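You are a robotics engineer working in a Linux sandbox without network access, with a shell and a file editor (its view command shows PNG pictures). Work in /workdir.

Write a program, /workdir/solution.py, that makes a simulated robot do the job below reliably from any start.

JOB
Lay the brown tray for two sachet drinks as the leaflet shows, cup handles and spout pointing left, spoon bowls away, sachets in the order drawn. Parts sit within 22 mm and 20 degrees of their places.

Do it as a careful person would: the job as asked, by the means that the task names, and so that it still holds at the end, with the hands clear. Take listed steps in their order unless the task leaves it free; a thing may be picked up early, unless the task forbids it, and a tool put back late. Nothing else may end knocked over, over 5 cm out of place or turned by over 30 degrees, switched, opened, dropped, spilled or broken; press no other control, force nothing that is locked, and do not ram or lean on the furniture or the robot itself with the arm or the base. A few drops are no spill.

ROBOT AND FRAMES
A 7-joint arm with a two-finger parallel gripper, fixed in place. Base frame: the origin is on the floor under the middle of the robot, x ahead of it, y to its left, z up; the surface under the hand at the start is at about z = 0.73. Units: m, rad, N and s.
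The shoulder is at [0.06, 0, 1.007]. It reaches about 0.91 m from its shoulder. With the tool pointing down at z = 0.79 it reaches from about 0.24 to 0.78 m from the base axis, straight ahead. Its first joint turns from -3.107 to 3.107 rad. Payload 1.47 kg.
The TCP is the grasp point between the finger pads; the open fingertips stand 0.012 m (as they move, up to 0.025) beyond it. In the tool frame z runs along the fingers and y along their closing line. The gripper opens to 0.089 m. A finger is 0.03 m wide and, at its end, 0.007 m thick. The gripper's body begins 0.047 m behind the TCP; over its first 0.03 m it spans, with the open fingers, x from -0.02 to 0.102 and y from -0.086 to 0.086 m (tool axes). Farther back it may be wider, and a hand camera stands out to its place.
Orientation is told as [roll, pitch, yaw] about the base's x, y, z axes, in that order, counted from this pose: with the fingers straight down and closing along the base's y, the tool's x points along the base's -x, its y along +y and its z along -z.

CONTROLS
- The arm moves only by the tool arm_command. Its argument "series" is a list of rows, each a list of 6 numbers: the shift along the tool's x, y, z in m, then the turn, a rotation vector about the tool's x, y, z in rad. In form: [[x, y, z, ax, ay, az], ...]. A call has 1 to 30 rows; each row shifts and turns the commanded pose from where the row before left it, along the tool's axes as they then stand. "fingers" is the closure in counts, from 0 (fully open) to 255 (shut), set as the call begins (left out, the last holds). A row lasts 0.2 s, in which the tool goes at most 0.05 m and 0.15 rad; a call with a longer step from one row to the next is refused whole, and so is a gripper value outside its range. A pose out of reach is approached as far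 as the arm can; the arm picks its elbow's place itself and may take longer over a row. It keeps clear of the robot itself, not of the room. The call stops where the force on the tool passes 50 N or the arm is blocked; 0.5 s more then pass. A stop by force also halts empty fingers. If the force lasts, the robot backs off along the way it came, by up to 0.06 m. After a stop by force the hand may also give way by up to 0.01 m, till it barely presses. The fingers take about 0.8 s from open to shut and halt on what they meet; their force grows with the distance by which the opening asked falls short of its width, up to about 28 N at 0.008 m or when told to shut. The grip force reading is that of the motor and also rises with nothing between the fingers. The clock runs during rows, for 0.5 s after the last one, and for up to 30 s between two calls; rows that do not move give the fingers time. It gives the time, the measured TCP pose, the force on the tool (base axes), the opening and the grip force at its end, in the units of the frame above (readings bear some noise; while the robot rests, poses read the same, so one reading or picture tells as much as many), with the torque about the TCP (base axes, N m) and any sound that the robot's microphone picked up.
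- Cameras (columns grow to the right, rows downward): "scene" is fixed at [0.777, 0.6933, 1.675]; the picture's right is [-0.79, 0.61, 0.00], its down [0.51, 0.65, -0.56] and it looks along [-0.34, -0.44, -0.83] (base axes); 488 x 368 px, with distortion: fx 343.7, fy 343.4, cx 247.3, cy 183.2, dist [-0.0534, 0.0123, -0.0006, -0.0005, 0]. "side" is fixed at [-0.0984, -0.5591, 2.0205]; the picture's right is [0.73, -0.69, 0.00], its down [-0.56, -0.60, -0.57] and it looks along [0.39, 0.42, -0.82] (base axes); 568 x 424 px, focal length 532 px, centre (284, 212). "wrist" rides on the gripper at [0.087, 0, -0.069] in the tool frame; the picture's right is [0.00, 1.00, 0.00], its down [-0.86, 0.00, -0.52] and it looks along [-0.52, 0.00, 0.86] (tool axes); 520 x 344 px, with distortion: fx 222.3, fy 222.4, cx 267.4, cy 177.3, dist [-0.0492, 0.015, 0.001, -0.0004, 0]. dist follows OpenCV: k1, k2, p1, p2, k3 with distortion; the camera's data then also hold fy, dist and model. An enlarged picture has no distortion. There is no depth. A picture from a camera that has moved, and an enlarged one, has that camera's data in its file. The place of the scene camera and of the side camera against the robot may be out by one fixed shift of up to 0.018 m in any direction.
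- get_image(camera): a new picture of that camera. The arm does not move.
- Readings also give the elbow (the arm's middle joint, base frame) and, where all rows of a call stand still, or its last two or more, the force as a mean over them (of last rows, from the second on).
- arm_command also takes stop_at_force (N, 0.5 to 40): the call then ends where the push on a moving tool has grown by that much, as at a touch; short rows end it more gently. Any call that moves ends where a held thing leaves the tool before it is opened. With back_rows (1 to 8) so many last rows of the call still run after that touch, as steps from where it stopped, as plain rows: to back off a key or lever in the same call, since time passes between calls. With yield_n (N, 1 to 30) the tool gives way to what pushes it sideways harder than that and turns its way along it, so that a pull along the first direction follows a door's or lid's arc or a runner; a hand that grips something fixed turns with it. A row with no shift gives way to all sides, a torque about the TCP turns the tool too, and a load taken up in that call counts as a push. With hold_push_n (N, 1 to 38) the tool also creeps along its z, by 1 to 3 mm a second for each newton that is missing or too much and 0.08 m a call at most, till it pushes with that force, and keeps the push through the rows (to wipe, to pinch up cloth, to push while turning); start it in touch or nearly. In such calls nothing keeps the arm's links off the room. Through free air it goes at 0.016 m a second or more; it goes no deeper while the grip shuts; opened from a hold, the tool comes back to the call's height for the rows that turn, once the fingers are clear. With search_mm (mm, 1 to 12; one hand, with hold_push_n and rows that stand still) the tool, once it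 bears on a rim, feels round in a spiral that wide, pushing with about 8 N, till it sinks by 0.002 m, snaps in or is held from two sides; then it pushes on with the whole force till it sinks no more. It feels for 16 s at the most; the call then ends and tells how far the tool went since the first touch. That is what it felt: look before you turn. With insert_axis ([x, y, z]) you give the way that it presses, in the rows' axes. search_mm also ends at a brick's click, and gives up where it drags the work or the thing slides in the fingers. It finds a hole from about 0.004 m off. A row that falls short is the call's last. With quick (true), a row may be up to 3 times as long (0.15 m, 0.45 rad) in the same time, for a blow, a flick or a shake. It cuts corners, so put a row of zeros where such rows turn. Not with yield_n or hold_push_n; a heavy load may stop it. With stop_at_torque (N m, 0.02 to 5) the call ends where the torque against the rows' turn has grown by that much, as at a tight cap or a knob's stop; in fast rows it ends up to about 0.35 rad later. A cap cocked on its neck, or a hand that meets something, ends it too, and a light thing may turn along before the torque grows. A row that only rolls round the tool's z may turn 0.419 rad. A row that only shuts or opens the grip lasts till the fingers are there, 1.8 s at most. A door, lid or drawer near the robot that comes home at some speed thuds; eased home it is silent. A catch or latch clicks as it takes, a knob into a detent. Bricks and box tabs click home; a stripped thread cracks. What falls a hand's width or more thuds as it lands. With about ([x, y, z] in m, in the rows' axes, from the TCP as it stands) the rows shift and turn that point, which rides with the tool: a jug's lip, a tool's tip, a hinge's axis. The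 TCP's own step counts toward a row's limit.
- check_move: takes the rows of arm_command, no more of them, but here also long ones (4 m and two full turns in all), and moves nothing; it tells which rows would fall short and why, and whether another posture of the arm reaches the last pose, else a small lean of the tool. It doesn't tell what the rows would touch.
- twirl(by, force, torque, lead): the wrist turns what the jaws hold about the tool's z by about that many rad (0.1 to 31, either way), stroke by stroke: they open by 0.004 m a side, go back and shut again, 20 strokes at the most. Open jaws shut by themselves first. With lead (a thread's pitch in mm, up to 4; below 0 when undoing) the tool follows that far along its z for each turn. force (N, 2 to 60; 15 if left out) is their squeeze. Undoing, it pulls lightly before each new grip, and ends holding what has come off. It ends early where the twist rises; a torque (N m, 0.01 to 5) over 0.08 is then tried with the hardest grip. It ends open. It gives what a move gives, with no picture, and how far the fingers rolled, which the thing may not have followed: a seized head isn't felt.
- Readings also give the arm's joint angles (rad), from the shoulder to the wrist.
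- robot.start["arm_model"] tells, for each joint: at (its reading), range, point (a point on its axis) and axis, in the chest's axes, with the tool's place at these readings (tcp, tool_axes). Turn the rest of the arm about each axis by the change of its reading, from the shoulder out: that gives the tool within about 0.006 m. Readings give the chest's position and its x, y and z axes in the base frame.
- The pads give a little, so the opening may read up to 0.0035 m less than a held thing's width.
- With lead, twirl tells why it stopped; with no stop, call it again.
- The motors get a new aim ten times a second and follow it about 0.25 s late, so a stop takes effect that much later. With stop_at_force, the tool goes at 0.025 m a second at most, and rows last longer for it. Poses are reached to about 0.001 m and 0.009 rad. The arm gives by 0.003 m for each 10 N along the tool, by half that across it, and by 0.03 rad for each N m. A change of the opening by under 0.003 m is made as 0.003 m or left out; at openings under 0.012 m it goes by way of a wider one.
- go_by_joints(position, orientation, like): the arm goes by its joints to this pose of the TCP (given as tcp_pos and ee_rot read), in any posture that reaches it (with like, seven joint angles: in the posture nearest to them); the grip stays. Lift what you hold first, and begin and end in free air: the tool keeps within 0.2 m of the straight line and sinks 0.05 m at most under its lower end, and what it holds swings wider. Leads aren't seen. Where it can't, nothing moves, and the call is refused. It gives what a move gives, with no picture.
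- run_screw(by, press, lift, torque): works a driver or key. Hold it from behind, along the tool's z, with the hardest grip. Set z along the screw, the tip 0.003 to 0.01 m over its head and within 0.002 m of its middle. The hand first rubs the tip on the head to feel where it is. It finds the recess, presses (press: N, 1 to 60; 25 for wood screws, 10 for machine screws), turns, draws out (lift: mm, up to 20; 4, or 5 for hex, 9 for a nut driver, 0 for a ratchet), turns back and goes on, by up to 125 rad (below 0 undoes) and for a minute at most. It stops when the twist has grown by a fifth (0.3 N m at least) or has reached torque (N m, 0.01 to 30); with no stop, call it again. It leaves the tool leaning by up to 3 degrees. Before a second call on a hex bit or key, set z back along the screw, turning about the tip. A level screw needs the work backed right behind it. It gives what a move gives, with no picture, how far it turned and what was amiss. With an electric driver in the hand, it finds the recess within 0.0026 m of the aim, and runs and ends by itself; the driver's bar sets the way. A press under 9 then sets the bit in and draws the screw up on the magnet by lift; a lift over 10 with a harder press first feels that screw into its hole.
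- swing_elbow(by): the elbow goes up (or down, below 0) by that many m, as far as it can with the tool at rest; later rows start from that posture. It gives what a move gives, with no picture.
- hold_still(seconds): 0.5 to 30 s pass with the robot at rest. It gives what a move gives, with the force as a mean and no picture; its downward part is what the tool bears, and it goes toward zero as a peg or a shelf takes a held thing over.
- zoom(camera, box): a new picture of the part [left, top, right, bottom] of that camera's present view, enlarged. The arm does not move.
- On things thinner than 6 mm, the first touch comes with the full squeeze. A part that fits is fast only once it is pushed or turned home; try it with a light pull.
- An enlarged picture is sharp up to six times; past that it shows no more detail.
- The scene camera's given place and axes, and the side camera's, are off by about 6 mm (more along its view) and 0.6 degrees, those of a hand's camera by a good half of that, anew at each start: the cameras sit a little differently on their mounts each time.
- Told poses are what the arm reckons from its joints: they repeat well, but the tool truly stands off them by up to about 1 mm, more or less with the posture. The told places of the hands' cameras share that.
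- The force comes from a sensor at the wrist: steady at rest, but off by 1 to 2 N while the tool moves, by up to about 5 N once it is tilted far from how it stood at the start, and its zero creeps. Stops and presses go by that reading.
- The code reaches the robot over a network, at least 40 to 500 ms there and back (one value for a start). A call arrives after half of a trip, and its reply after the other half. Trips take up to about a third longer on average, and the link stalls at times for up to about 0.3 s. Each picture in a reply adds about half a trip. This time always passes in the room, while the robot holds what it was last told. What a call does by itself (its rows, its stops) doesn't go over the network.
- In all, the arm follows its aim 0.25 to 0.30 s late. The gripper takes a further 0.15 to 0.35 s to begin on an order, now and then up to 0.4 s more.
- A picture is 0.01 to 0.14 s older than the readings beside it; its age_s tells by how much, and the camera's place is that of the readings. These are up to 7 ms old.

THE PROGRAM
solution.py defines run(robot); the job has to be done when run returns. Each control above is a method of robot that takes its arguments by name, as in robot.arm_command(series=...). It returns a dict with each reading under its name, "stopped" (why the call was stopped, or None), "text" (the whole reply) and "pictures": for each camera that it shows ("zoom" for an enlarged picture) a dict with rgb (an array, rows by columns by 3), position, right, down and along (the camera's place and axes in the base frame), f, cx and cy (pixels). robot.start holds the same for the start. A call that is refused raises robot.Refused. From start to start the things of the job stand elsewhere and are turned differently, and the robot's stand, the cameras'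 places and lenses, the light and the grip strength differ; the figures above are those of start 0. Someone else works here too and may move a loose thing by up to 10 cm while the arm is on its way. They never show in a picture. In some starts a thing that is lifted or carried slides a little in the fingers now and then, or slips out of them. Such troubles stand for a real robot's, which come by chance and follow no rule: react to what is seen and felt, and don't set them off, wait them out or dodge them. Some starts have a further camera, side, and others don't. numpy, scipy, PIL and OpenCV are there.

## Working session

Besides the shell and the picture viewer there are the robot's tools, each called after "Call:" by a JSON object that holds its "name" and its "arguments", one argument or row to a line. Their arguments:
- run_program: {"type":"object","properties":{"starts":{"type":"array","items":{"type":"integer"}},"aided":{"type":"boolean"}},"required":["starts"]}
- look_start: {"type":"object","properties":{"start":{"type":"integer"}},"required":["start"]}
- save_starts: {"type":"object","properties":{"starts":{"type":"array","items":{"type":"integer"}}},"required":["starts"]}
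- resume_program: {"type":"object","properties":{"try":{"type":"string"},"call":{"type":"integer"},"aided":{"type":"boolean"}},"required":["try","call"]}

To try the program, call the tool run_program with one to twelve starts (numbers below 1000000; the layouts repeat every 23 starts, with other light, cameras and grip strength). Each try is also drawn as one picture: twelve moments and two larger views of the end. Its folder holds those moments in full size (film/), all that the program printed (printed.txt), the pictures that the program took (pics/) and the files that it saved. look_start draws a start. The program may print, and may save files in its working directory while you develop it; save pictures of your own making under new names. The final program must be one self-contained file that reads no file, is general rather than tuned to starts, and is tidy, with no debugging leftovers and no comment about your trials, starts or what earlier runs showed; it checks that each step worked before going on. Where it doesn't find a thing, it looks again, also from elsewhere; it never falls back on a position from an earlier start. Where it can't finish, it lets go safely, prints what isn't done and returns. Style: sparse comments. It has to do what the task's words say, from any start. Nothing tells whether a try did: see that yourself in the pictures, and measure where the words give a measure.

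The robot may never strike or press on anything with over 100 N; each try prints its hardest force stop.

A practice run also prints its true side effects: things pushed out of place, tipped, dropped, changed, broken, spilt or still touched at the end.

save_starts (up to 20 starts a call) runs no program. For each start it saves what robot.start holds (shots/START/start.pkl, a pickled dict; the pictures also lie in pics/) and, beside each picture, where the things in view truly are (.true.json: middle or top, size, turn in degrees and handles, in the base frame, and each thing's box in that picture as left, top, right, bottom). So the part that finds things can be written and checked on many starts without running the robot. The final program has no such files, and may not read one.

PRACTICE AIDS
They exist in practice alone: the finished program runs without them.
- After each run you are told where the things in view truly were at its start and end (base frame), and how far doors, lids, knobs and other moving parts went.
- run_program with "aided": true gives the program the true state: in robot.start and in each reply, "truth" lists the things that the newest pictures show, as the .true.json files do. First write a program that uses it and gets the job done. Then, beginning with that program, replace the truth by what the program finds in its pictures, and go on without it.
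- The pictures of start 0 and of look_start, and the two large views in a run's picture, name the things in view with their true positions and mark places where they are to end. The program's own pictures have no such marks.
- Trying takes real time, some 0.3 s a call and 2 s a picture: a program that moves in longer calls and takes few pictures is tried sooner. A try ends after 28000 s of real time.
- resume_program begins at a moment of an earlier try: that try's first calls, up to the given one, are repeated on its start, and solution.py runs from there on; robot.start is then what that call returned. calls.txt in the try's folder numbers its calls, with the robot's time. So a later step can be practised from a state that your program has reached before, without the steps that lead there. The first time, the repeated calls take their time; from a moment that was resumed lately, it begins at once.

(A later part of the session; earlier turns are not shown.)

View /workdir/v_a.png

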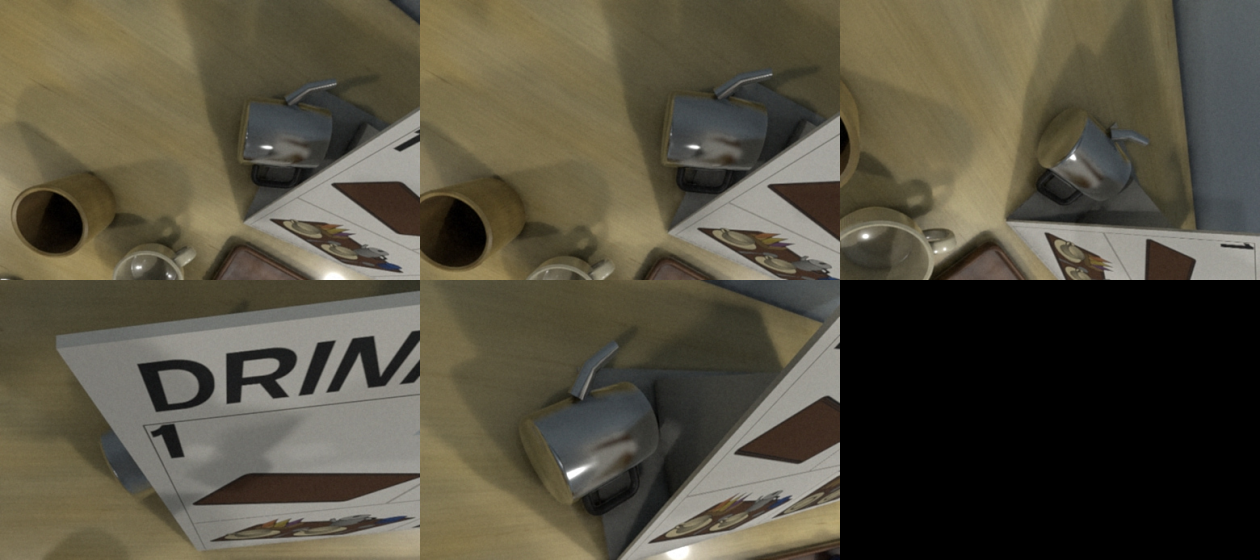

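```bash
cd /workdir && ls && wc -l src/* && cat mk.sh && cat src/h_job*
```

```text
__pycache__
cand_v5.py
colstat.py
core.py
data
dev_043.py
dev_048.py
devhooks.py
diag.py
diag2.py
diag3.py
drop_test.py
drops.py
dry.py
ed.py
ev_close.py
exp_head.py
exp_sachet.py
final_v7.py
gather.py
geo.py
geo2.py
good_v4.py
lg.sh
lib0.py
lib1.py
mk.sh
mk_truth.sh
mkcases.py
mkd.sh
mkr.py
mkt.sh
mont.py
o1.txt
o2.txt
offplan.py
pdiag.py
pics
plan.py
potfit.py
potprof.py
potprof2.py
probe.py
rplan.py
runs
rv.py
sh.py
shots
showg.py
side.py
solution.py
src
src_v1
src_v2
src_v3
src_v4
src_v5
src_v6
src_v7
st.py
start0
stats.py
stats.txt
t1.py
t2.py
t3.py
t_cal.py
t_sp.py
t_sv.py
t_sv2.py
t_tune.py
tback.py
tback2.py
tcase.py
tdiag.py
tmove.py
tneg.py
topple.py
tplan.py
tpot.py
tpot2.py
tpot3.py
truthjob.py
truthlib.py
v_a.png
v_b.png
vt.py
vv.py
  117 src/a_base.py
  170 src/b_shapes.py
  171 src/c_kinds.py
   50 src/c_looks.py
  118 src/d_arm.py
  120 src/e_eyes.py
   92 src/f_plan.py
  222 src/g_scene.py
  220 src/h_job.py
 1280 total
cd /workdir
cat src/a_base.py src/b_shapes.py src/c_looks.py src/c_kinds.py src/d_arm.py src/e_eyes.py src/f_plan.py src/g_scene.py src/h_job.py > solution.py
if [ "$1" = dev ]; then cat truthlib.py devhooks.py >> solution.py; fi
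python3 -m py_compile solution.py; wc -l solution.py


# The job

@dataclass(eq=False)
class Step:
    """A part belongs at `spot` (mm ahead, to the left and up) from its base, turned by `yaw` against the tray."""
    stage: int
    name: str
    part: Thing
    base: Thing
    spot: tuple
    yaw: float = 0.0
    tries: int = 0
    troubles: int = 0
    failures: list = field(default_factory=list)


class Job:
    def __init__(self, robot):
        self.robot, self.arm = robot, Arm(robot)
        self.scene = Scene(robot, self.arm)
        self.steps, self.spots = [], []

    def list_steps(self):
        """The leaflet's second and third steps. A spoon that is easy to lay goes to the tight place by the rim."""
        scene = self.scene
        (tray,), (rack,), (pot,), (bowl,) = map(scene.all, (TRAY, RACK, POT, BOWL))
        saucers, cups = scene.all(SAUCER), scene.all(CUP)
        spoons = sorted(scene.all(SPOON), key=lambda spoon: -spoon.R[2, 2])
        sachets = [scene.all(SACHETS[flavour])[0] for flavour in scene.read_leaflet()]
        return [Step(2, 'right spoon', spoons[0], tray, (14, -176, 15)),
                Step(2, 'left spoon', spoons[1], tray, (14, 34, 15)),
                Step(2, 'left saucer', saucers[0], tray, (-58, 137, 5)),
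                Step(2, 'right saucer', saucers[1], tray, (-58, -73, 5)),
                Step(2, 'sugar bowl', bowl, tray, (95, -172, 5)),
                Step(2, 'pot', pot, tray, (88, -45, 5), PI / 2),
                Step(2, 'rack', rack, tray, (86, 143, 5)),
                Step(3, 'left cup', cups[0], saucers[0], (0, 0, 5), PI / 2),
                Step(3, 'right cup', cups[1], saucers[1], (0, 0, 5), PI / 2),
                Step(3, 'sugar lid', scene.all(BOWL_LID)[0], bowl, (0, 0, 49)),
                Step(3, 'pot lid', scene.all(POT_LID)[0], pot, (0, 0, 86)),
                *(Step(3, sachet.kind.name, sachet, rack, (0, 32 - 32 * i, 4)) for i, sachet in enumerate(sachets))]

    def goal(self, step):
        facing = self.scene.all(TRAY)[0].yaw
        if step.base.kind is RACK:
            facing += wrap(step.base.yaw - facing, PI)
        return Thing(step.part.kind, step.base.p + rz(facing) @ step.spot / 1000, rz(facing + step.yaw))

    def stopovers(self, part):
        """Where a part can be put for a better grip: back in the beaker or holder, or on the roomiest bare spot."""
        kind, others = part.kind, [t for t in self.scene.things if t is not part and t.kind is not TRAY]
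        (beaker,), (holder,) = map(self.scene.all, (BEAKER, HOLDER))
        if kind in SACHETS.values():
            for slot in holder.world([(0, y, 0.004) for y in (-0.032, 0.032, 0)]):
                if all(norm(t.p - slot) > 0.015 for t in [*others, part] if t is not holder):
                    yield Thing(kind, slot, holder.R)
        if kind is SPOON and part.R[2, 2] < 0:
            for roll, yaw in itertools.product((0, PI), (PI, PI / 2, -PI / 2)):
                R = rz(yaw) @ turn(-1.3 * Y) @ turn(roll * X)
                yield Thing(kind, beaker.p + R[:, 0] * [0.12, 0.12, 0.195], R, fallen=True)
        spot = max(self.spots, key=lambda p: min(0.15, *(norm((t.p - p)[:2]) for t in others)) - 0.05 * norm(part.p - p))
        for yaw, (height, attitude) in itertools.product((PI / 2, -PI / 2, 0, PI), kind.lies):
            R = rz(azimuth(spot) + PI + yaw) @ attitude
            yield Thing(kind, spot + height * UP - R @ kind.middle * [1, 1, 0], R, fallen=True)

    def route(self, step, failed):
        """A plan to the part's place, or else to a stopover from where it can go on; and where that plan ends."""
        part, goal, things = step.part, self.goal(step), self.scene.things
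        if plan := make_plan(self.arm, part, goal, things, failed):
            return plan, goal
        onward = [goal]
        for stop in self.stopovers(part) if part.fallen or step.troubles > 2 else ():
            there = [stop if t is part else t for t in things]
            if part.kind is SPOON or any(make_plan(self.arm, stop, target, there, []) for target in onward):
                if plan := make_plan(self.arm, part, stop, things, failed):
                    return plan, stop
                onward += [stop] * (not stop.fallen)
        raise Trouble('no way to move it')

    def sits(self, step):
        part, goal = step.part, self.goal(step)
        slack, rise, tilt = (0.005, 0.003, 0.07) if part.kind in LIDS else (0.014, 0.008, 0.25)
        slack += 0.005 * bool(self.scene.riders(part))
        level = part.p[2] - goal.p[2] < rise and part.R[2, 2] > np.cos(tilt)
        return part.score > 0 and level and part.near(goal, slack, 0.24)

    def take(self, part, plan, check):
        arm, grip = self.arm, plan.grip
        arm.grip(grip.opening)
        arm.travel(plan.posture, self.scene.things)
        arm.feel(plan.approach[2:], [plan.R] * 3, step=0.004)
        if norm(arm.p - plan.approach[-1]) > 0.004:
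            trouble = 'the fingers met something'
        elif check and not self.scene.still_there(part):
            trouble = 'it has been moved'
        elif not grip.holds(arm.grip(0)) or arm.width > grip.width + 0.006:
            trouble = 'the grip missed'
            arm.grip(grip.opening)
        else:
            return
        arm.back_up(step=0.01)
        raise Trouble(trouble)

    def bring(self, part, plan, goal):
        """Carries the held part over and sets it down by touch; where its way is barred, it is put back."""
        arm, taken = self.arm, len(self.arm.trail)
        (points, axes), (lower, lower_axes) = plan.carry, plan.lower
        legs = np.array_split(np.arange(1, len(points)), 4 if part.kind is SAUCER else 1)
        if (arm.move([plan.pull, points[0]], [plan.R, axes[0]], step=0.015)
                and all(plan.grip.holds(arm.width) and arm.move(points[leg], axes[leg]) for leg in legs)
                and arm.feel([lower[0] + (0.012 + part.kind.sag) * UP], lower_axes[:1])):
            arm.feel(lower, lower_axes, force=18 if part.kind in (SAUCER, CUP) else 7, step=0.003)
        arrived = norm(arm.p - lower[-1]) < 0.015
        if arm.width < EMPTY or not (arrived or plan.grip.holds(arm.width)):
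            self.lost(part, plan)
        if not arrived:
            arm.back_up(min(taken + 2, len(arm.trail)), step=0.02)
            arm.back_up(taken, step=0.004, stop_at_force=7)
            arm.grip(plan.grip.opening)
            arm.back_up(step=0.01)
            raise Trouble('its way was barred')
        arm.grip(plan.grip.release)
        arm.move([plan.leave + arm.p - lower[-1]], step=0.008)
        arm.rise()
        part.p, part.R, part.score, part.fallen = goal.p, goal.R, 0.0, goal.fallen

    def lost(self, part, plan):
        """Notes where a part has slipped; if it still hangs by an edge, it is let down there."""
        arm, grip = self.arm, plan.grip
        carried = arm.R @ grip.R.T
        part.p, part.score, part.fallen = np.r_[(arm.p - carried @ grip.p)[:2], TABLE], 0.0, True
        hanging = arm.width > EMPTY
        if hanging:
            arm.feel([np.r_[arm.p[:2], plan.approach[-1, 2] + 0.01]], force=7)
        arm.grip(grip.opening)
        if hanging:
            arm.feel([arm.p + carried @ grip.back])
        arm.rise()
        raise Trouble('it slipped in the fingers')

    def set_aside(self, part):
        self.scene.inspect(part)
        for stop in self.stopovers(part):
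            if plan := make_plan(self.arm, part, stop, self.scene.things, []):
                self.take(part, plan, check=False)
                self.bring(part, plan, stop)
                return self.scene.inspect(part)
        raise Trouble(f'the {part.kind.name} is in its way')

    def lay(self, step):
        scene, part = self.scene, step.part
        scene.inspect(step.base)
        if self.waits(step):
            return
        if part.kind is SPOON:
            for neighbour in scene.all(BEAKER) + scene.all(SPOON):
                if neighbour is not part and norm((neighbour.p - part.p)[:2]) < 0.07:
                    scene.inspect(neighbour)
        scene.inspect(part)
        if self.sits(step):
            return
        for rider in [other.part for other in self.steps if other.base is part]:
            if part.covers(rider.p) or self.goal(step).covers(rider.p):
                return self.set_aside(rider)
        failed = [grip for p, grip in step.failures if norm(p - part.p) < 0.004]
        plan, goal = self.route(step, failed)
        step.failures.append((part.p, plan.grip))
        self.take(part, plan, check=not failed)
        self.bring(part, plan, goal)
        scene.inspect(part)

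    def undone(self):
        return [step for step in self.steps if not self.sits(step)]

    def waits(self, step):
        return any(other.part is step.base for other in self.undone())

    def next_step(self):
        """Stage by stage; within a stage, a part that will not go now gets further turns after the others."""
        ready = [step for step in self.undone() if step.tries < 12 and not self.waits(step)]
        return min(ready, key=lambda step: (step.stage, step.troubles // 3), default=None)

    def prepare(self):
        for shift in (0, 0.1, -0.1):
            try:
                self.scene.survey(shift)
                self.steps = self.list_steps()
                self.spots = [t.p + 0.005 * UP * (t.kind is TRAY) for t in self.scene.things if t.kind in (TRAY, SAUCER, CUP)]
                return
            except Trouble as trouble:
                print(f'Survey: {trouble}')
        raise Trouble('nothing is laid')

    def finish(self):
        """Works through the steps, then looks at everything once more and mends what is amiss."""
        while self.next_step():
            while step := self.next_step():
                step.tries += 1
                try:
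                    self.lay(step)
                except Trouble as trouble:
                    step.troubles += 1
                    print(f'{step.name}: {trouble}')
            for thing in self.scene.all(TRAY) + [step.part for step in self.steps if self.sits(step)]:
                with suppress(Trouble):
                    self.scene.inspect(thing)
        if self.undone():
            raise Trouble('not laid: ' + ', '.join(step.name for step in self.undone()))


def run(robot):
    job = Job(robot)
    try:
        job.prepare()
        job.finish()
        print('The tray is laid.')
    except Trouble as trouble:
        print(f'Not finished: {trouble}')
```

```bash
cd /workdir && cp -r src src_v8wip && cat src/a_base.py src/b_shapes.py src/c_looks.py
```

```text
"""Lays the drinks tray for two as the leaflet shows it, finding every part with the wrist camera."""
import itertools
from contextlib import suppress
from dataclasses import dataclass, field, replace

import cv2
import numpy as np
from scipy.optimize import least_squares
from scipy.spatial.transform import Rotation

PI = np.pi
X, Y, UP = np.eye(3)
TABLE = 0.73
TRAY_FLOOR = TABLE + 0.005
HOVER = TABLE + 0.14
OPEN, EMPTY = 0.0888, 0.002
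TOOL_DOWN = np.diag([-1.0, 1.0, -1.0])


class Trouble(Exception):
    """A step did not work; the part is looked for and tried again."""


def turn(v):
    return Rotation.from_rotvec(v).as_matrix()


def rotvec(R):
    return Rotation.from_matrix(R).as_rotvec()


def rz(a):
    return turn(np.multiply.outer(a, UP))


def norm(v):
    return np.linalg.norm(v, axis=-1)


def unit(v):
    return v / norm(v)[..., None]


def heading(a):
    return np.stack([np.cos(a), np.sin(a), np.zeros_like(a)], axis=-1)


def azimuth(v):
    return np.arctan2(v[1], v[0])


def wrap(a, period=2 * PI):
    return (a + period / 2) % period - period / 2


def around(n):
    return np.arange(n) * 2 * PI / n


def tip(angle, towards):
    """The turn that leans a downward direction by `angle` to a heading."""
    return turn(-np.multiply.outer(angle, heading(towards + PI / 2)))


def tool(camera_side, tilt=0.0, towards=0.0):
    """Tool axes: the camera at heading `camera_side`, the fingers leaning by `tilt` to heading `towards`."""
    return tip(tilt, towards) @ rz(camera_side + PI) @ TOOL_DOWN


def tip_reach(width):
    """How far the fingertips stand beyond the TCP at this opening."""
    return np.sqrt(0.055 ** 2 - (width / 2 - 0.009) ** 2) - 0.030


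class Kinematics:
    def __init__(self, start):
        model, chest = start['arm_model'], np.array(start['chest position'])
        self.at = np.array(model['at'])
        self.point, self.axis = np.array(model['point']) + chest, unit(np.array(model['axis']))
        self.tcp = np.array(model['tcp']) + chest
        self.axes = Rotation.from_matrix(np.array(model['tool_axes']).T).as_matrix()
        self.cross = np.cross(np.eye(3), self.axis[:, None, :])
        self.shoulder = self.point[1]

    def forward(self, q):
        """For many postures: TCP, tool axes, and a point on and the direction of each joint's axis."""
        d = (q - self.at)[..., None, None]
        steps = np.eye(3) + np.sin(d) * self.cross + (1 - np.cos(d)) * (self.cross @ self.cross)
        R, t = np.tile(np.eye(3), (len(q), 1, 1)), 0.0
        points, axes = np.empty((2, len(q), 7, 3))
        for i in range(7):
            points[:, i], axes[:, i] = R @ self.point[i] + t, R @ self.axis[i]
            R = R @ steps[:, i]
            t = points[:, i] - R @ self.point[i]
        return R @ self.tcp + t, R @ self.axes, points, axes

    def inverse(self, p, R):
        """Postures for many poses, and which poses are well within reach.

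        The elbow stays up, and swings aside only where the last joint would come too near its stop.
        """
        low, high = [-2.4, -1.0, -1.0, 0.5, -2.9, 0.12, -99], [2.4, 1.9, 1.0, 3.0, 2.9, 2.9, 99]
        wrist = p - 0.25 * R[:, :, 2] - self.shoulder
        q = np.tile([0, 0.2, 0, 1.8, 0, 1.2, 0], (len(p), 1))
        q[:, 0] = np.arctan2(wrist[:, 1], wrist[:, 0])
        x = np.einsum('nij,ni->nj', self.forward(q)[1], R[:, :, 0])
        q[:, 6] = np.arctan2(x[:, 1], x[:, 0])
        for free, rounds in (([0, 1, 3, 4, 5, 6], 20), ([0, 1, 2, 3, 4, 5], 10)):
            for _ in range(rounds):
                p_now, R_now, points, axes = self.forward(q)
                miss = np.hstack([p - p_now, 0.3 * rotvec(R @ R_now.transpose(0, 2, 1))])
                J = np.concatenate([np.cross(axes, p_now[:, None] - points), 0.3 * axes], axis=2)[:, free]
                step = np.linalg.solve(J @ J.transpose(0, 2, 1) + 2e-4 * np.eye(6), J @ miss[..., None])[..., 0]
                q[:, free] += step / np.maximum(1, np.abs(step).max(axis=1, keepdims=True) / 0.35)
                q = np.clip(q, low, high)
            q[:, 6] = np.clip(wrap(q[:, 6]), -2.95, 2.95)
        return q, norm(miss) < 5e-4


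# Shapes: what the hand must keep clear of

@dataclass
class Solid:
    middle: np.ndarray
    half: np.ndarray
    round: bool = False
    lean: float = 0.0

    def distance(self, points):
        v = points @ turn(self.lean * Y) - self.middle
        d = np.abs(v) - self.half
        if self.round:
            d = np.stack([norm(v[..., :2]) - self.half[0], d[..., 2]], axis=-1)
        return norm(np.maximum(d, 0)) + np.minimum(d.max(axis=-1), 0)

    def balls(self, pad=0.0):
        """Rows of x, y, z, radius that fill the solid."""
        r = self.half.min()
        steps = [np.linspace(r - h, h - r, min(5, int(np.ceil(h / r - 0.01)))) for h in self.half]
        return np.array([[*(self.middle + at), r + pad] for at in itertools.product(*steps)])


def block(*sides, **options):
    """A box from its sides in mm; a single number stands for minus to plus that much."""
    ends = np.array([s if isinstance(s, tuple) else (-s, s) for s in sides]) / 1000
    return Solid(ends.mean(axis=1), (ends[:, 1] - ends[:, 0]) / 2, **options)


def drum(radius, bottom, top):
    return block(radius, radius, (bottom, top), round=True)


FINGERTIP = np.vstack([block(15, (0, 7), (-18, 0)).balls(), block(15, (0, 12), (-40, -18)).balls()])
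FINGER = np.vstack([block(15, (0, 20), (-60, -40)).balls(0.002), block(15, (8, 34), (-78, -54)).balls(0.002)])
KNUCKLE = block(15, (31, 57), (-64, -38)).balls(0.002)
PALM = np.vstack([s.balls(0.004) for s in (
    block(22, 54, (-100, -47)), block(37, 54, (-170, -96)), block(45, 45, (-300, -170)),
    block((72, 113), 17, (-100, -60)), block((30, 95), 17, (-145, -100)), block((-56, -20), 20, (-140, -85)))])
TIPS = 2 * len(FINGERTIP)


def hand(width):
    """Balls that cover the hand in the tool's frame, those of the fingertips first."""
    shift = [0, width / 2, tip_reach(width), 0]
    moving = FINGERTIP + shift, FINGER + shift, KNUCKLE + [0, 0.33 * width, -0.28 * width, 0]
    return np.vstack([balls * [1, side, 1, 1] for balls in moving for side in (1, -1)] + [PALM])


def posed(balls, p, R):
    """The balls at each of many poses."""
    centres = balls[..., :3] @ R.transpose(0, 2, 1) + p[:, None]
    return np.concatenate([centres, np.broadcast_to(balls[..., 3:], centres[..., :1].shape)], axis=-1)


def clearance(balls, things, held=None):
    """For each set of balls, the gap to the table and the things; the fingertips may touch the grip of `held`."""
    centres, radii = balls[..., :3], balls[..., 3]
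    gaps = np.minimum(0.04, centres[..., 2] - radii - TABLE + 0.006)
    for thing in things:
        near = np.nonzero(((centres - thing.p) ** 2).sum(axis=-1) < (thing.kind.extent + 0.04 + radii) ** 2)
        local = thing.local(centres[near])
        for i, solid in enumerate(thing.kind.solids):
            gap = solid.distance(local) - radii[near]
            if thing is held and i == 0:
                gap[near[1] < TIPS] = np.inf
            gaps[near] = np.minimum(gaps[near], gap)
    return gaps.min(axis=-1)


@dataclass
class Grip:
    """A pose of the tool in a part's frame; the fingers slide in from `back` and draw the part out by `pull`.

    While the part is held well, the opening reads at most `give` less than its width.
    """
    p: np.ndarray
    R: np.ndarray
    opening: float
    width: float
    cost: float
    back: tuple = (0, 0, 0)
    pull: tuple = (0, 0, 0)
    skew: float = 0.0
    give: float = 0.007

    @property
    def release(self):
        return min(self.opening, self.width + 0.012)

    def holds(self, width):
        return width > max(EMPTY, self.width - self.give)

    def above(self, level, part):
        """The same grip, a little higher if the fingertips would dig into the ground."""
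        x, y, z = part.R[2] @ self.R
        lowest = part.world(self.p)[2] + tip_reach(self.width) * z - 0.015 * abs(x) - (self.width / 2 + 0.007) * abs(y)
        return replace(self, p=self.p + np.clip(level - lowest, 0, 0.008) * part.R[2])


def pinches(closings, opening, width, low, radius=0.0, tilts=(0, 12, 22, 32, 42, 52, -15, -30), cost=0.0, pull=0.01):
    """Grips on upright faces `radius` from the middle, closing along given headings, with the tips down to `low`."""
    grips = []
    for closing, side, tilt in itertools.product(np.radians(closings), (PI / 2, -PI / 2), np.radians(tilts)):
        R = tool(closing + side, tilt, closing + side)
        pad = radius * heading(closing) + (low + 0.015 * (abs(np.sin(tilt)) + np.cos(tilt))) * UP
        grips.append(Grip(pad - (tip_reach(width) - 0.015) * R[:, 2], R, opening, width,
                          cost + max(tilt, -2.5 * tilt), back=pull * UP, pull=pull * UP))
    return grips


def saucer_grips():
    """One finger slides in under the rim from the side, the other lies on it."""
    grips = []
    for way, side, (tilt, cost) in itertools.product(around(24), (PI / 2, -PI / 2), ((0.87, 0), (0.75, 0.6))):
        R = tool(way + side, tilt, way)
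        up = np.sin(tilt) * UP + np.cos(tilt) * heading(way)
        depth = (0.013 - 0.007 * np.sin(tilt)) / np.cos(tilt)
        p = 0.0145 * UP - 0.0725 * heading(way) + (depth - tip_reach(0.016)) * R[:, 2] + 0.008 * up
        grips.append(Grip(p, R, 0.016, 0.006, cost, back=-0.025 * heading(way) + 0.001 * UP, give=0.0026))
    return grips


def spoon_grips():
    """Across the bowl, from beyond its tip; a little askew only where the arm reaches no other way."""
    grips = []
    for slope, side, skew in itertools.product(np.radians([50, 35, 65, 80, 95, 110, 15]), (PI, 0), (0, 0.15, -0.15, 0.28, -0.28)):
        R = tool(side, slope, PI) @ turn(skew * X)
        p = 0.006 * np.array([-np.cos(slope), 0, np.sin(slope)]) - (tip_reach(0.038) - 0.009) * R[:, 2]
        grips.append(Grip(p, R, 0.05, 0.038, abs(slope - 0.87) + 0.6 * (side == 0) + 20 * abs(skew),
                          back=-0.03 * R[:, 2], pull=(0.03, 0, 0), skew=skew))
    return (grips + ground_grips(-UP, Y, 0.011, [(x, 0, -4) for x in (-80, -60, -105)], (0, 20, -20), 8)
            + ground_grips(UP, Y, 0.011, [(x, 0, 11) for x in (-65, -80)], (0, 20, -20, -35, -50), 8))


def toppled_pot_grips():
    """Round the body near one of its ends, where the fingers pass the spout; they slide in along their length."""
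    grips = []
    ends = [*itertools.product((0.074, 0.085), range(30, 67, 12)), *itertools.product((0.002, 0.012, 0.026), range(60, 136, 15))]
    for way, side, camera, (z, tilt) in itertools.product(np.radians(range(30, 151, 12)), (1, -1), (0, PI), ends):
        R = tool(side * way + camera, np.radians(tilt), side * way)
        p = z * UP - (tip_reach(0.069) - 0.012) * R[:, 2]
        grips.append(Grip(p, R, OPEN, 0.069, 30 * abs(z - 0.05), back=-0.04 * R[:, 2]))
    return grips


def ground_grips(down, across, width, corners, tilts, cost):
    """For a flat thing fallen on its side `down`: the fingers close `across` it, their lowest corner on the ground."""
    grips = []
    for corner, tilt, y in itertools.product(corners, np.radians(tilts), (across, -across)):
        z = turn(tilt * across) @ down
        x = np.cross(y, z)
        p = np.array(corner) / 1000 - tip_reach(width) * z - 0.015 * np.sign(round(x @ down, 3)) * x
        grips.append(Grip(p, np.column_stack([x, y, z]), min(OPEN, width + 0.01), width, cost + abs(tilt) / 2,
                          back=-0.02 * z, pull=-0.02 * down, give=0.004 + 0.3 * width))
    return grips


def sachet_grips():
    """By its faces; by its edges only as a last resort, as when it lies flat."""
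    grips = []
    for opening, cost in ((0.022, 0), (0.015, 1)):
        grips += pinches([90], opening, 0.006, 0.054, tilts=(0, 12, 22, 32, -12, -24), cost=cost, pull=0.032)
    for face in (1, -1):
        for z in (64, 48, 30, 14):
            grips += ground_grips(face * Y, face * X, 0.065, [(0, 7 * face, z)], (-65, -50, -38, -20, 0, 20, 40), 15 - z / 50)
        grips += ground_grips(face * Y, UP, 0.082, [(x, 7 * face, 41) for x in (-20, 0, 20)], (-40, -20, 0, 20, 40), 15)
    return grips


# Looks: what the camera should see. A colour is (log green, log blue/green, log red/green), less that of the table.

def edges(points, normals, contrast, signed=True, drop=0):
    """Rows of edge tests: a point in mm, the way out of the thing, and weights for the colour step into it.

    Where the wall below an edge has the thing's own colour and faces the camera, the outline lies `drop` mm lower.
    """
    points = np.array(points, float)
    rest = np.tile([*contrast, signed, drop / 1000], (len(points), 1))
    return np.hstack([points / 1000, np.broadcast_to(unit(np.array(normals, float)), points.shape), rest])


def circle(radius, z, n=8):
    return radius * heading(around(n) + 0.1) + z * UP


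def ring(radius, z, contrast, n=32, **options):
    return edges(circle(radius, z, n), circle(1, 0, n), contrast, **options)


def sides(start, end, n, across, contrast, **options):
    """A straight edge and its mirror image across the axis `across`."""
    points = np.linspace(start, end, n)
    return np.vstack([edges(points, across, contrast, **options),
                      edges(points * (1 - 2 * across), -across, contrast, **options)])


def oblong(x, y, z, n, contrast, **options):
    return np.vstack([sides((x, -0.85 * y, z), (x, 0.85 * y, z), n, X, contrast, **options),
                      sides((-0.85 * x, y, z), (0.85 * x, y, z), n, Y, contrast, **options)])


def panel(x, bottom, top, n, contrast):
    """The outline of an upright oblong."""
    return np.vstack([sides((x, 0, bottom + 3), (x, 0, top - 3), n, X, contrast),
                      edges(np.linspace((3 - x, 0, top), (x - 3, 0, top), n), UP, contrast),
                      edges(np.linspace((3 - x, 0, bottom), (x - 3, 0, bottom), n), -UP, contrast)])


def rod(start, end, radius, n, up, contrast, **options):
    """The outline of a rod as seen from `up`."""
    points, across = np.linspace(start, end, n), unit(np.cross(np.subtract(end, start), up))
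    return np.vstack([edges(points + radius * way, way, contrast, **options) for way in (across, -across)])


def patches(points, colour):
    """Rows of colour tests: a point in mm, the colour expected there and its spread."""
    return np.hstack([np.array(points) / 1000, np.tile(np.ravel(colour), (len(points), 1))])
```

```bash
cd /workdir && cat src/c_kinds.py src/d_arm.py
```

```text
# The things of the job. A thing's frame sits in the middle of its foot, a spoon's in the middle of its bowl.

@dataclass(eq=False)
class Kind:
    """`turns` counts the headings that look alike. `seats` tells how high it stands on or in other kinds, `sag` how low
    it may come to hang in the fingers, `rests` in about which attitudes it may end after a fall, and `lies` how high and
    how it lies on flat ground."""
    name: str
    turns: int
    solids: list
    edges: list
    patches: list
    grips: list = ()
    yaws: tuple = (0,)
    seats: dict = field(default_factory=dict)
    sag: float = 0.0
    gaps: tuple = (0.0035, 0.0018, 0.001)
    rests: tuple = ((0, 0, 0),)
    lies: tuple = ((0, np.eye(3)),)

    def __post_init__(self):
        self.edges, self.patches = np.float32(np.vstack(self.edges)), np.float32(np.vstack(self.patches))
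        self.extent = max(norm(np.abs(s.middle) + s.half) for s in self.solids)
        self.middle = self.edges[:, :3].mean(axis=0)
        self.radius = norm(self.edges[:, :3] - self.middle).mean()
        if self.grips:
            self.seats[TRAY] = TRAY_FLOOR - TABLE


@dataclass(eq=False)
class Thing:
    kind: Kind
    p: np.ndarray
    R: np.ndarray
    score: float = 0.0
    fallen: bool = False

    @property
    def yaw(self):
        return azimuth(self.R[:, 0])

    def world(self, points):
        return np.asarray(points) @ self.R.T + self.p

    def local(self, points):
        return (points - self.p) @ self.R

    def offset(self, other):
        """How far it would have to move, and to turn about the vertical, to stand like another."""
        return norm(other.p - self.p), wrap(other.yaw - self.yaw, 2 * PI / self.kind.turns) * (self.kind.turns != ROUND)

    def near(self, other, distance, angle):
        shift, twist = self.offset(other)
        return shift < distance and abs(twist) < angle

    def covers(self, points):
        """Whether points lie over or under the first solid."""
        solid = self.kind.solids[0]
        flat = (points - self.p) @ rz(self.yaw) * [1, 1, 0]
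        return solid.distance(flat + solid.middle[2] * UP) < 0


ROUND = 24
HALF_TURN = around(24)[:12]
SPOON_HANDLE, LEAFLET_LEAN = 0.145, 0.47
POT_ON_SIDE = turn(-0.48 * Y) @ turn(np.outer([1, -1], PI / 2 * X))
KNOB_GRIPS = pinches(range(0, 180, 15), 0.036, 0.015, 0.0135)

CHINA, PAPER = ((0.15, 0.16, -0.06), (0.9, 0.13, 0.08)), ((0.2, 0.28, -0.08), (0.9, 0.13, 0.08))
STEEL, BLACK = ((-0.5, 0.34, -0.13), (1.1, 0.17, 0.1)), ((-1.25, 0.34, -0.11), (0.7, 0.2, 0.12))
BLUE, DEEP_BLUE = ((-0.35, 0.78, -0.48), (0.6, 0.33, 0.3)), ((-1.5, 0.75, -0.35), (0.8, 0.33, 0.35))
WOOD, BROWN = ((-0.2, -0.08, 0.08), (1.0, 0.16, 0.09)), ((-0.8, 0.12, 0.1), (0.7, 0.3, 0.22))
GLOOM = ((-2.4, 0.1, 0.0), (1.1, 0.6, 0.4))
FLAVOURS = {'orange': ((-0.6, -0.7, 0.5), (1.2, 0.6, 0.3)), 'lemon': ((-0.2, -1.1, 0.08), (1.2, 0.75, 0.2)),
            'berry': ((-1.2, 0.8, 0.42), (1.2, 0.55, 0.35))}
INKS = {'orange': (0, -3, 4), 'lemon': (0, -3, 0), 'berry': (0, 2, 5)}
PALER, GREYER, BLUER, DARKER = (6, 14, -14), (0, 7, -12), (0, 4, -4), (-5, 0, 0)

TRAY = Kind(
    'tray', 2, [block(146, 226, (-9, -6)), block((-146, -137), 225, (0, 20)), block((137, 146), 225, (0, 20)),
                block(145, (-226, -217), (0, 20)), block(145, (217, 226), (0, 20))],
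    [oblong(142.5, 222.5, 18, 16, (-1.5, 0, 10))], [patches(1000 * oblong(134, 214, 10, 4, DARKER)[:, :3], BROWN)],
    yaws=np.linspace(-0.35, 0.35, 13), gaps=(0.007, 0.0045))
LEAFLET = Kind(
    'leaflet', 1, [block((0, 195), 211, (0, 4)), block((0, 40), 211, (0, 298), lean=LEAFLET_LEAN),
                   block((70, 195), 211, (0, 130)), block((125, 165), 211, (0, 255))],
    [edges(np.linspace((0, -200, 0), (0, 200, 0), 20), -X, PALER), sides((5, 210, 10), (65, 210, 128), 10, Y, (4, 6, 0))],
    [patches([(25, y, 50) for y in (-206, -194, -4, 194, 206)] + [(2, y, 4) for y in (-150, -50, 50, 150)], PAPER)],
    yaws=np.linspace(-0.42, 0.42, 15), gaps=(0.007, 0.004, 0.002))
BEAKER = Kind(
    'spoon beaker', ROUND, [drum(42, 0, 100)], [ring(37, 100, (-6, 0, 0)), ring(41.5, 100, (5, 15, 25), signed=False)],
    [patches(circle(17, 85), GLOOM), patches(circle(39.5, 100), WOOD)])
HOLDER = Kind(
    'sachet holder', 2, [block(37, 50, (0, 32))], [oblong(37, 50, 32, 8, (-3, 5, 0), drop=32)],
    [patches([(x, y, 32) for x in (-34, 34) for y in (-45, -16, 16, 45)] + [(0, -45, 32), (0, 45, 32)], BLACK)],
    yaws=HALF_TURN)
SPOON = Kind(
    'spoon', 1, [drum(15, -7, 1), block(27, 7, (-6, 1)), block((-146, -27), 6, (-5, 6))],
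    [edges(circle(1, 0, 30) @ [[29.5, 0, -1.6], [0, 19, 0], [0, 0, 0]], circle(1, 0, 30) * [19, 29.5, 0], GREYER),
     sides((-34, 4, 3), (-43, 3.5, 5), 2, Y, (3, 6, 10), signed=False),
     sides((-52, 3.3, 6), (-130, 7.6, 0), 9, Y, (3, 6, 10), signed=False)],
    [patches(circle(12, 0), STEEL)], spoon_grips(), around(60),
    rests=(-0.1 * Y, -0.65 * Y), lies=((0.01, turn(-0.055 * Y)), (0.003, turn(PI * X))))
SAUCER = Kind(
    'saucer', ROUND, [drum(73, 0, 18)], [ring(73.6, 17.5, PALER, 48)], [patches(circle(62, 14, 12), CHINA)],
    saucer_grips(), sag=0.05)
CUP = Kind(
    'cup', 1, [drum(47, 0, 60), block((45, 75), 8, (14, 56))],
    [ring(47, 60, PALER), ring(42, 60, (-8, -14, 14), 16), sides((53, 7.5, 55), (70, 7.5, 51), 5, Y, (4, 10, -10))],
    [patches(circle(44.5, 60), CHINA), patches([(56, 0, 56), (62, 0, 56), (68, 0, 54)], CHINA)],
    pinches(range(60, 301, 20), 0.032, 0.007, 0.036, radius=0.0425, tilts=(0, 12, 22)), seats={SAUCER: 0.005}, sag=0.03)
POT = Kind(
    'pot', 1, [drum(35, 0, 92), block((-72, -33), 5, (18, 86)), block((33, 66), 6, (40, 89))],
    [ring(32.5, 92, GREYER), ring(30, 92, DARKER, 16), sides((-44, 5, 80), (-67, 5, 78), 6, Y, (-2, 6, -8)),
     sides((46, 4, 68), (61, 4, 84), 2, Y, GREYER)],
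    [patches(circle(22, 92), STEEL), patches([(-45, 0, 82), (-55, 0, 82), (-66, 0, 80), (-70, 0, 74)], BLACK)],
    pinches(range(45, 136, 15), OPEN, 0.069, 0.062) + pinches(range(45, 136, 15), OPEN, 0.069, 0.073, cost=0.5),
    lies=((0, np.eye(3)), *((0.035, R) for R in POT_ON_SIDE)))
POT_LID = Kind(
    'pot lid', ROUND, [drum(8, 11, 27), drum(34, 0, 10)], [ring(34, 7.3, GREYER), ring(7.5, 27, DARKER, 10)],
    [patches(circle(24, 9), STEEL), patches(circle(3, 27, 3), BLACK)], KNOB_GRIPS, seats={POT: 0.086})
BOWL = Kind(
    'sugar bowl', ROUND, [drum(29, 0, 55)], [ring(29, 55, (0, 3, -6)), ring(25, 55, (-3, 0, 3))],
    [patches(circle(27, 55), BLUE), patches(circle(13, 55), DEEP_BLUE)],
    pinches(range(0, 180, 15), 0.076, 0.058, 0.026) + pinches(range(0, 180, 15), 0.07, 0.058, 0.039, cost=0.6))
BOWL_LID = Kind(
    'sugar lid', ROUND, [drum(8, 11, 27), drum(29, 0, 10)], [ring(29.1, 7.3, BLUER, 48)],
    [patches(circle(20, 9), BLUE), patches(circle(11, 10, 5), BLUE)], KNOB_GRIPS, seats={BOWL: 0.049})
LIDS = POT_LID, BOWL_LID
RACK = Kind(
    'rack', 2, [block(37, 46, (0, 32))],
    [oblong(36.7, 46, 32, 4, (4, 15, 25), signed=False)]
    + [oblong(33.7, 7.1, 32, 4, DARKER) + np.r_[0, y, np.zeros(9)] for y in (-0.032, 0, 0.032)],
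    [patches([(x, y, 32) for x in (-24, -8, 8, 24) for y in (-16, 16)], WOOD)],
    pinches([0], OPEN, 0.074, 0.014) + pinches([90], 0.057, 0.052, 0.023, cost=2.5), HALF_TURN)
SACHETS = {flavour: Kind(
    f'{flavour} sachet', 2, [block(33, 4.5, (0, 82))],
    [sides((29, 0, 42), (29, 0, 73), 8, X, ink), edges(np.linspace((-26, 0, 75.5), (26, 0, 75.5), 10), UP, ink)],
    [patches([(x, 0, z) for x in (-26, 26) for z in (45, 55, 65)] + [(-12, 0, 71), (12, 0, 71)], FLAVOURS[flavour])],
    sachet_grips(), HALF_TURN, {HOLDER: 0.004, RACK: 0.004}, lies=((0.005, rz(PI / 2) @ turn(PI / 2 * X)),))
    for flavour, ink in INKS.items()}


def fallen_sachet(flavour):
    """Out of its slot, a sachet shows its whole print and the white label near its top."""
    return replace(
        SACHETS[flavour], edges=[panel(29, 5, 77, 12, INKS[flavour]), panel(24, 44.5, 58.5, 4, np.negative(INKS[flavour]))],
        patches=[patches([(x, 0, z) for x in (-21, 21) for z in (11, 21, 31, 39, 64, 71)], FLAVOURS[flavour])],
        rests=(1.57 * X, 1.1 * X, 0.5 * X))


def fallen_pot(R):
    """On its side, the pot shows its handle, its spout and the upper part of its ends."""
    up, arc = R[2], heading(azimuth(R[2]) + np.linspace(-0.7, 0.7, 8))
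    bars = ((-67, 0, 32), (-67, 0, 68), 5, 7), ((-44, 0, 78), (-59, 0, 78), 5, 3), ((-44, 0, 23), (-59, 0, 23), 5, 3)
    spout = ((41, 0, 49), (50, 0, 60), 5, 5), ((53, 0, 66), (57, 0, 83), 4, 7)
    return replace(
        POT, edges=[*(rod(*bar, up, (-4, 6, -8)) for bar in bars), *(rod(*piece, up, GREYER) for piece in spout),
                    edges(35 * arc, -UP, (3, 6, 10), signed=False), edges(32.5 * arc + 92 * UP, UP, (3, 6, 10), signed=False)],
        patches=[patches([33 * way + z * UP for way in arc[[2, 5]] for z in (15, 35, 55, 75)], STEEL),
                 patches([(-67, 0, 35), (-67, 0, 50), (-67, 0, 65), (-52, 0, 78), (-52, 0, 23)], BLACK)],
        rests=(rotvec(R),))


FALLEN = {POT: [POT, *map(fallen_pot, POT_ON_SIDE)], **{kind: [fallen_sachet(flavour)] for flavour, kind in SACHETS.items()}}


def ground(point, things):
    return TRAY_FLOOR if any(t.kind is TRAY and t.covers(point) for t in things) else TABLE


# Motion

class Arm:
    def __init__(self, robot):
        self.robot, self.model = robot, Kinematics(robot.start)
        self.read(robot.start)
        self.trail = [(self.p, self.R)]

    def read(self, reply):
        self.p, self.q = np.array(reply['tcp_pos']), np.array(reply['joint angles'])
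        self.R = Rotation.from_euler('xyz', reply['ee_rot']).as_matrix() @ TOOL_DOWN
        self.width = reply['width']
        return not reply.get('stopped')

    def move(self, points, axes=None, step=0.035, **options):
        """Goes straight from point to point; tells whether the tool got there."""
        way = list(zip(points, [self.R] * len(points) if axes is None else axes))
        rows, marks, p, R = [], [], self.p, self.R
        for leg, (p_next, R_next) in enumerate(way):
            spin = rotvec(R.T @ R_next)
            n = int(max(norm(p_next - p) / step, norm(spin) / 0.13)) + 1
            rows += [np.r_[(p_next - p) @ R @ turn(spin * i / n), spin] / n for i in range(n)]
            marks += [(p + (p_next - p) * (i + 0.5) / n, leg) for i in range(n)]
            p, R = p_next, R_next
        calls = np.array_split(np.array(rows), (len(rows) + 29) // 30)
        arrived = all(self.read(self.robot.arm_command(series=series.tolist(), **options)) for series in calls)
        self.trail += way if arrived else way[:min(marks, key=lambda mark: norm(mark[0] - self.p))[1]]
        return arrived

    def back_up(self, keep=1, **options):
        """Goes back the way it came, to the last of the first `keep` poses since it travelled."""
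        self.move(*zip(*self.trail[keep - 1:][::-1]), **options)
        del self.trail[keep:]

    def rise(self):
        self.move([self.p + max(0.05, HOVER - self.p[2]) * UP], step=0.015)

    def feel(self, points, axes=None, force=5, step=0.005):
        """Goes slowly and stops at a touch."""
        return self.move(points, axes, step, stop_at_force=force)

    def grip(self, width):
        counts = int(np.interp(width, [0, 0.0192, 0.044, OPEN], [255, 200, 128, 0]))
        self.read(self.robot.arm_command(series=[[0] * 6] * 2, fingers=counts))
        return self.width

    def swing(self, q, splits=2):
        """Goes by the joints; a swing that is refused is tried in halves."""
        (p,), (R,), _, _ = self.model.forward(q[None])
        angles = Rotation.from_matrix(R @ TOOL_DOWN).as_euler('xyz')
        try:
            return self.read(self.robot.go_by_joints(position=p.tolist(), orientation=angles.tolist(), like=q.tolist()))
        except self.robot.Refused:
            return splits > 0 and all(self.swing(stop, splits - 1) for stop in ((self.q + q) / 2, q))

    def room(self, q, balls, things, held=None):
        """The clearance of the hand and the forearm in many postures."""
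        p, R, joints, _ = self.model.forward(q)
        forearm = np.linspace(joints[:, 3], joints[:, 5], 6, axis=1)
        forearm = np.concatenate([forearm, np.full((len(q), 6, 1), 0.07)], axis=2)
        return clearance(np.concatenate([posed(balls, p, R), forearm], axis=1), things, held)

    def rate(self, paths, R, balls, things, held=None):
        """For many short paths: a cost that grows as reach and room get tight, and the first postures.

        A part is approached by touch, so there a path that may graze something is a last resort.
        """
        n, k = paths.shape[:2]
        ends = self.model.inverse(paths[:, [0, -1]].reshape(-1, 3), np.repeat(R, 2, axis=0))
        q, reached = ends[0].reshape(n, 2, 7), ends[1].reshape(n, 2).all(axis=1)
        good = np.nonzero(reached & (np.abs(q[:, 0] - q[:, 1]).max(axis=1) < 1.2) & (q[..., 1].min(axis=1) > -0.6))[0]
        balls = np.broadcast_to(balls, (n, *balls.shape[-2:]))[good]
        gap = self.room(q[good, 1], balls, things, held)
        for i in range(k - 1):
            gap = np.minimum(gap, clearance(posed(balls, paths[good, i], R[good]), things, held))
        cost, tightness = np.full(n, np.inf), 3 * np.maximum(0, 1 - gap / 0.008) ** 2 + 9 * (gap < 0)
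        cost[good] = np.where(gap > (-0.004 if held else 0), tightness, np.inf) - 10 * gap
        return cost + 0.1 * np.abs(q[:, 0, 6]) + 0.2 * np.abs(q[:, 0, 4]), q[:, 0]

    def travel(self, q, things):
        """Swings the empty hand to a posture, drawing the arm in on the way where that keeps it clear."""
        balls = hand(self.width)
        wanted = min(0.025, self.room(np.array([self.q, q]), balls, things).min() - 0.003)
        for tuck, stops in itertools.product((0, 0.15, 0.3, 0.5, 0.8), ([(self.q + q) / 2], [self.q, q])):
            stops = [np.r_[s[0], max(s[1] - tuck, min(s[1], -0.4)), s[2:]] for s in stops] if tuck else []
            way = np.linspace([self.q, *stops], [*stops, q], 25).reshape(-1, 7)
            if self.room(way, balls, things).min() > wanted:
                break
        else:
            raise Trouble('no free way for the hand')
        if not all(self.swing(stop) for stop in [*stops, q]):
            raise Trouble('the arm was stopped on its way')
        self.trail = [(self.p, self.R)]

    def carry_way(self, start, R_start, end, R_end, balls, things):
        """A low and free way for a held part that turns it about the vertical; None if there is none."""
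        change = Rotation.from_matrix(R_end @ R_start.T).as_quat()
        twist = wrap(2 * np.arctan2(change[2], change[3]))
        rest = rotvec(R_start.T @ rz(-twist) @ R_end)
        share = np.linspace(0, 1, 21)
        flat = np.array([start, end]) * [1, 1, 0]
        middle = flat.mean(axis=0)
        vias = [[middle]] + [[[x, y, 0] for y in ys] for ys in (middle[1:2], flat[:1, 1], flat[:, 1]) for x in (0.52, 0.45, 0.38)]
        spins = (twist, twist - np.copysign(2 * PI, twist))
        for rise in np.arange(0.04, 0.21, 0.02):
            for via, spin in itertools.product(vias, spins):
                corners = np.vstack([flat[0], via, flat[1]]) + (max(start[2], end[2]) + rise) * UP
                run = np.r_[0, np.cumsum(norm(np.diff(corners, axis=0)) + 1e-4)]
                points = np.column_stack([np.interp(share * run[-1], run, c) for c in corners.T])
                axes = rz(share * spin) @ R_start @ turn(np.outer(share, rest))
                if clearance(posed(balls, points, axes), things).min() < 0.014:
                    continue
                q, reached = self.model.inverse(points, axes)
                if reached.all() and np.abs(np.diff(q, axis=0)).max() < 0.6 and self.room(q, balls, things).min() > 0.01:
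                    return points, axes
        return None
```

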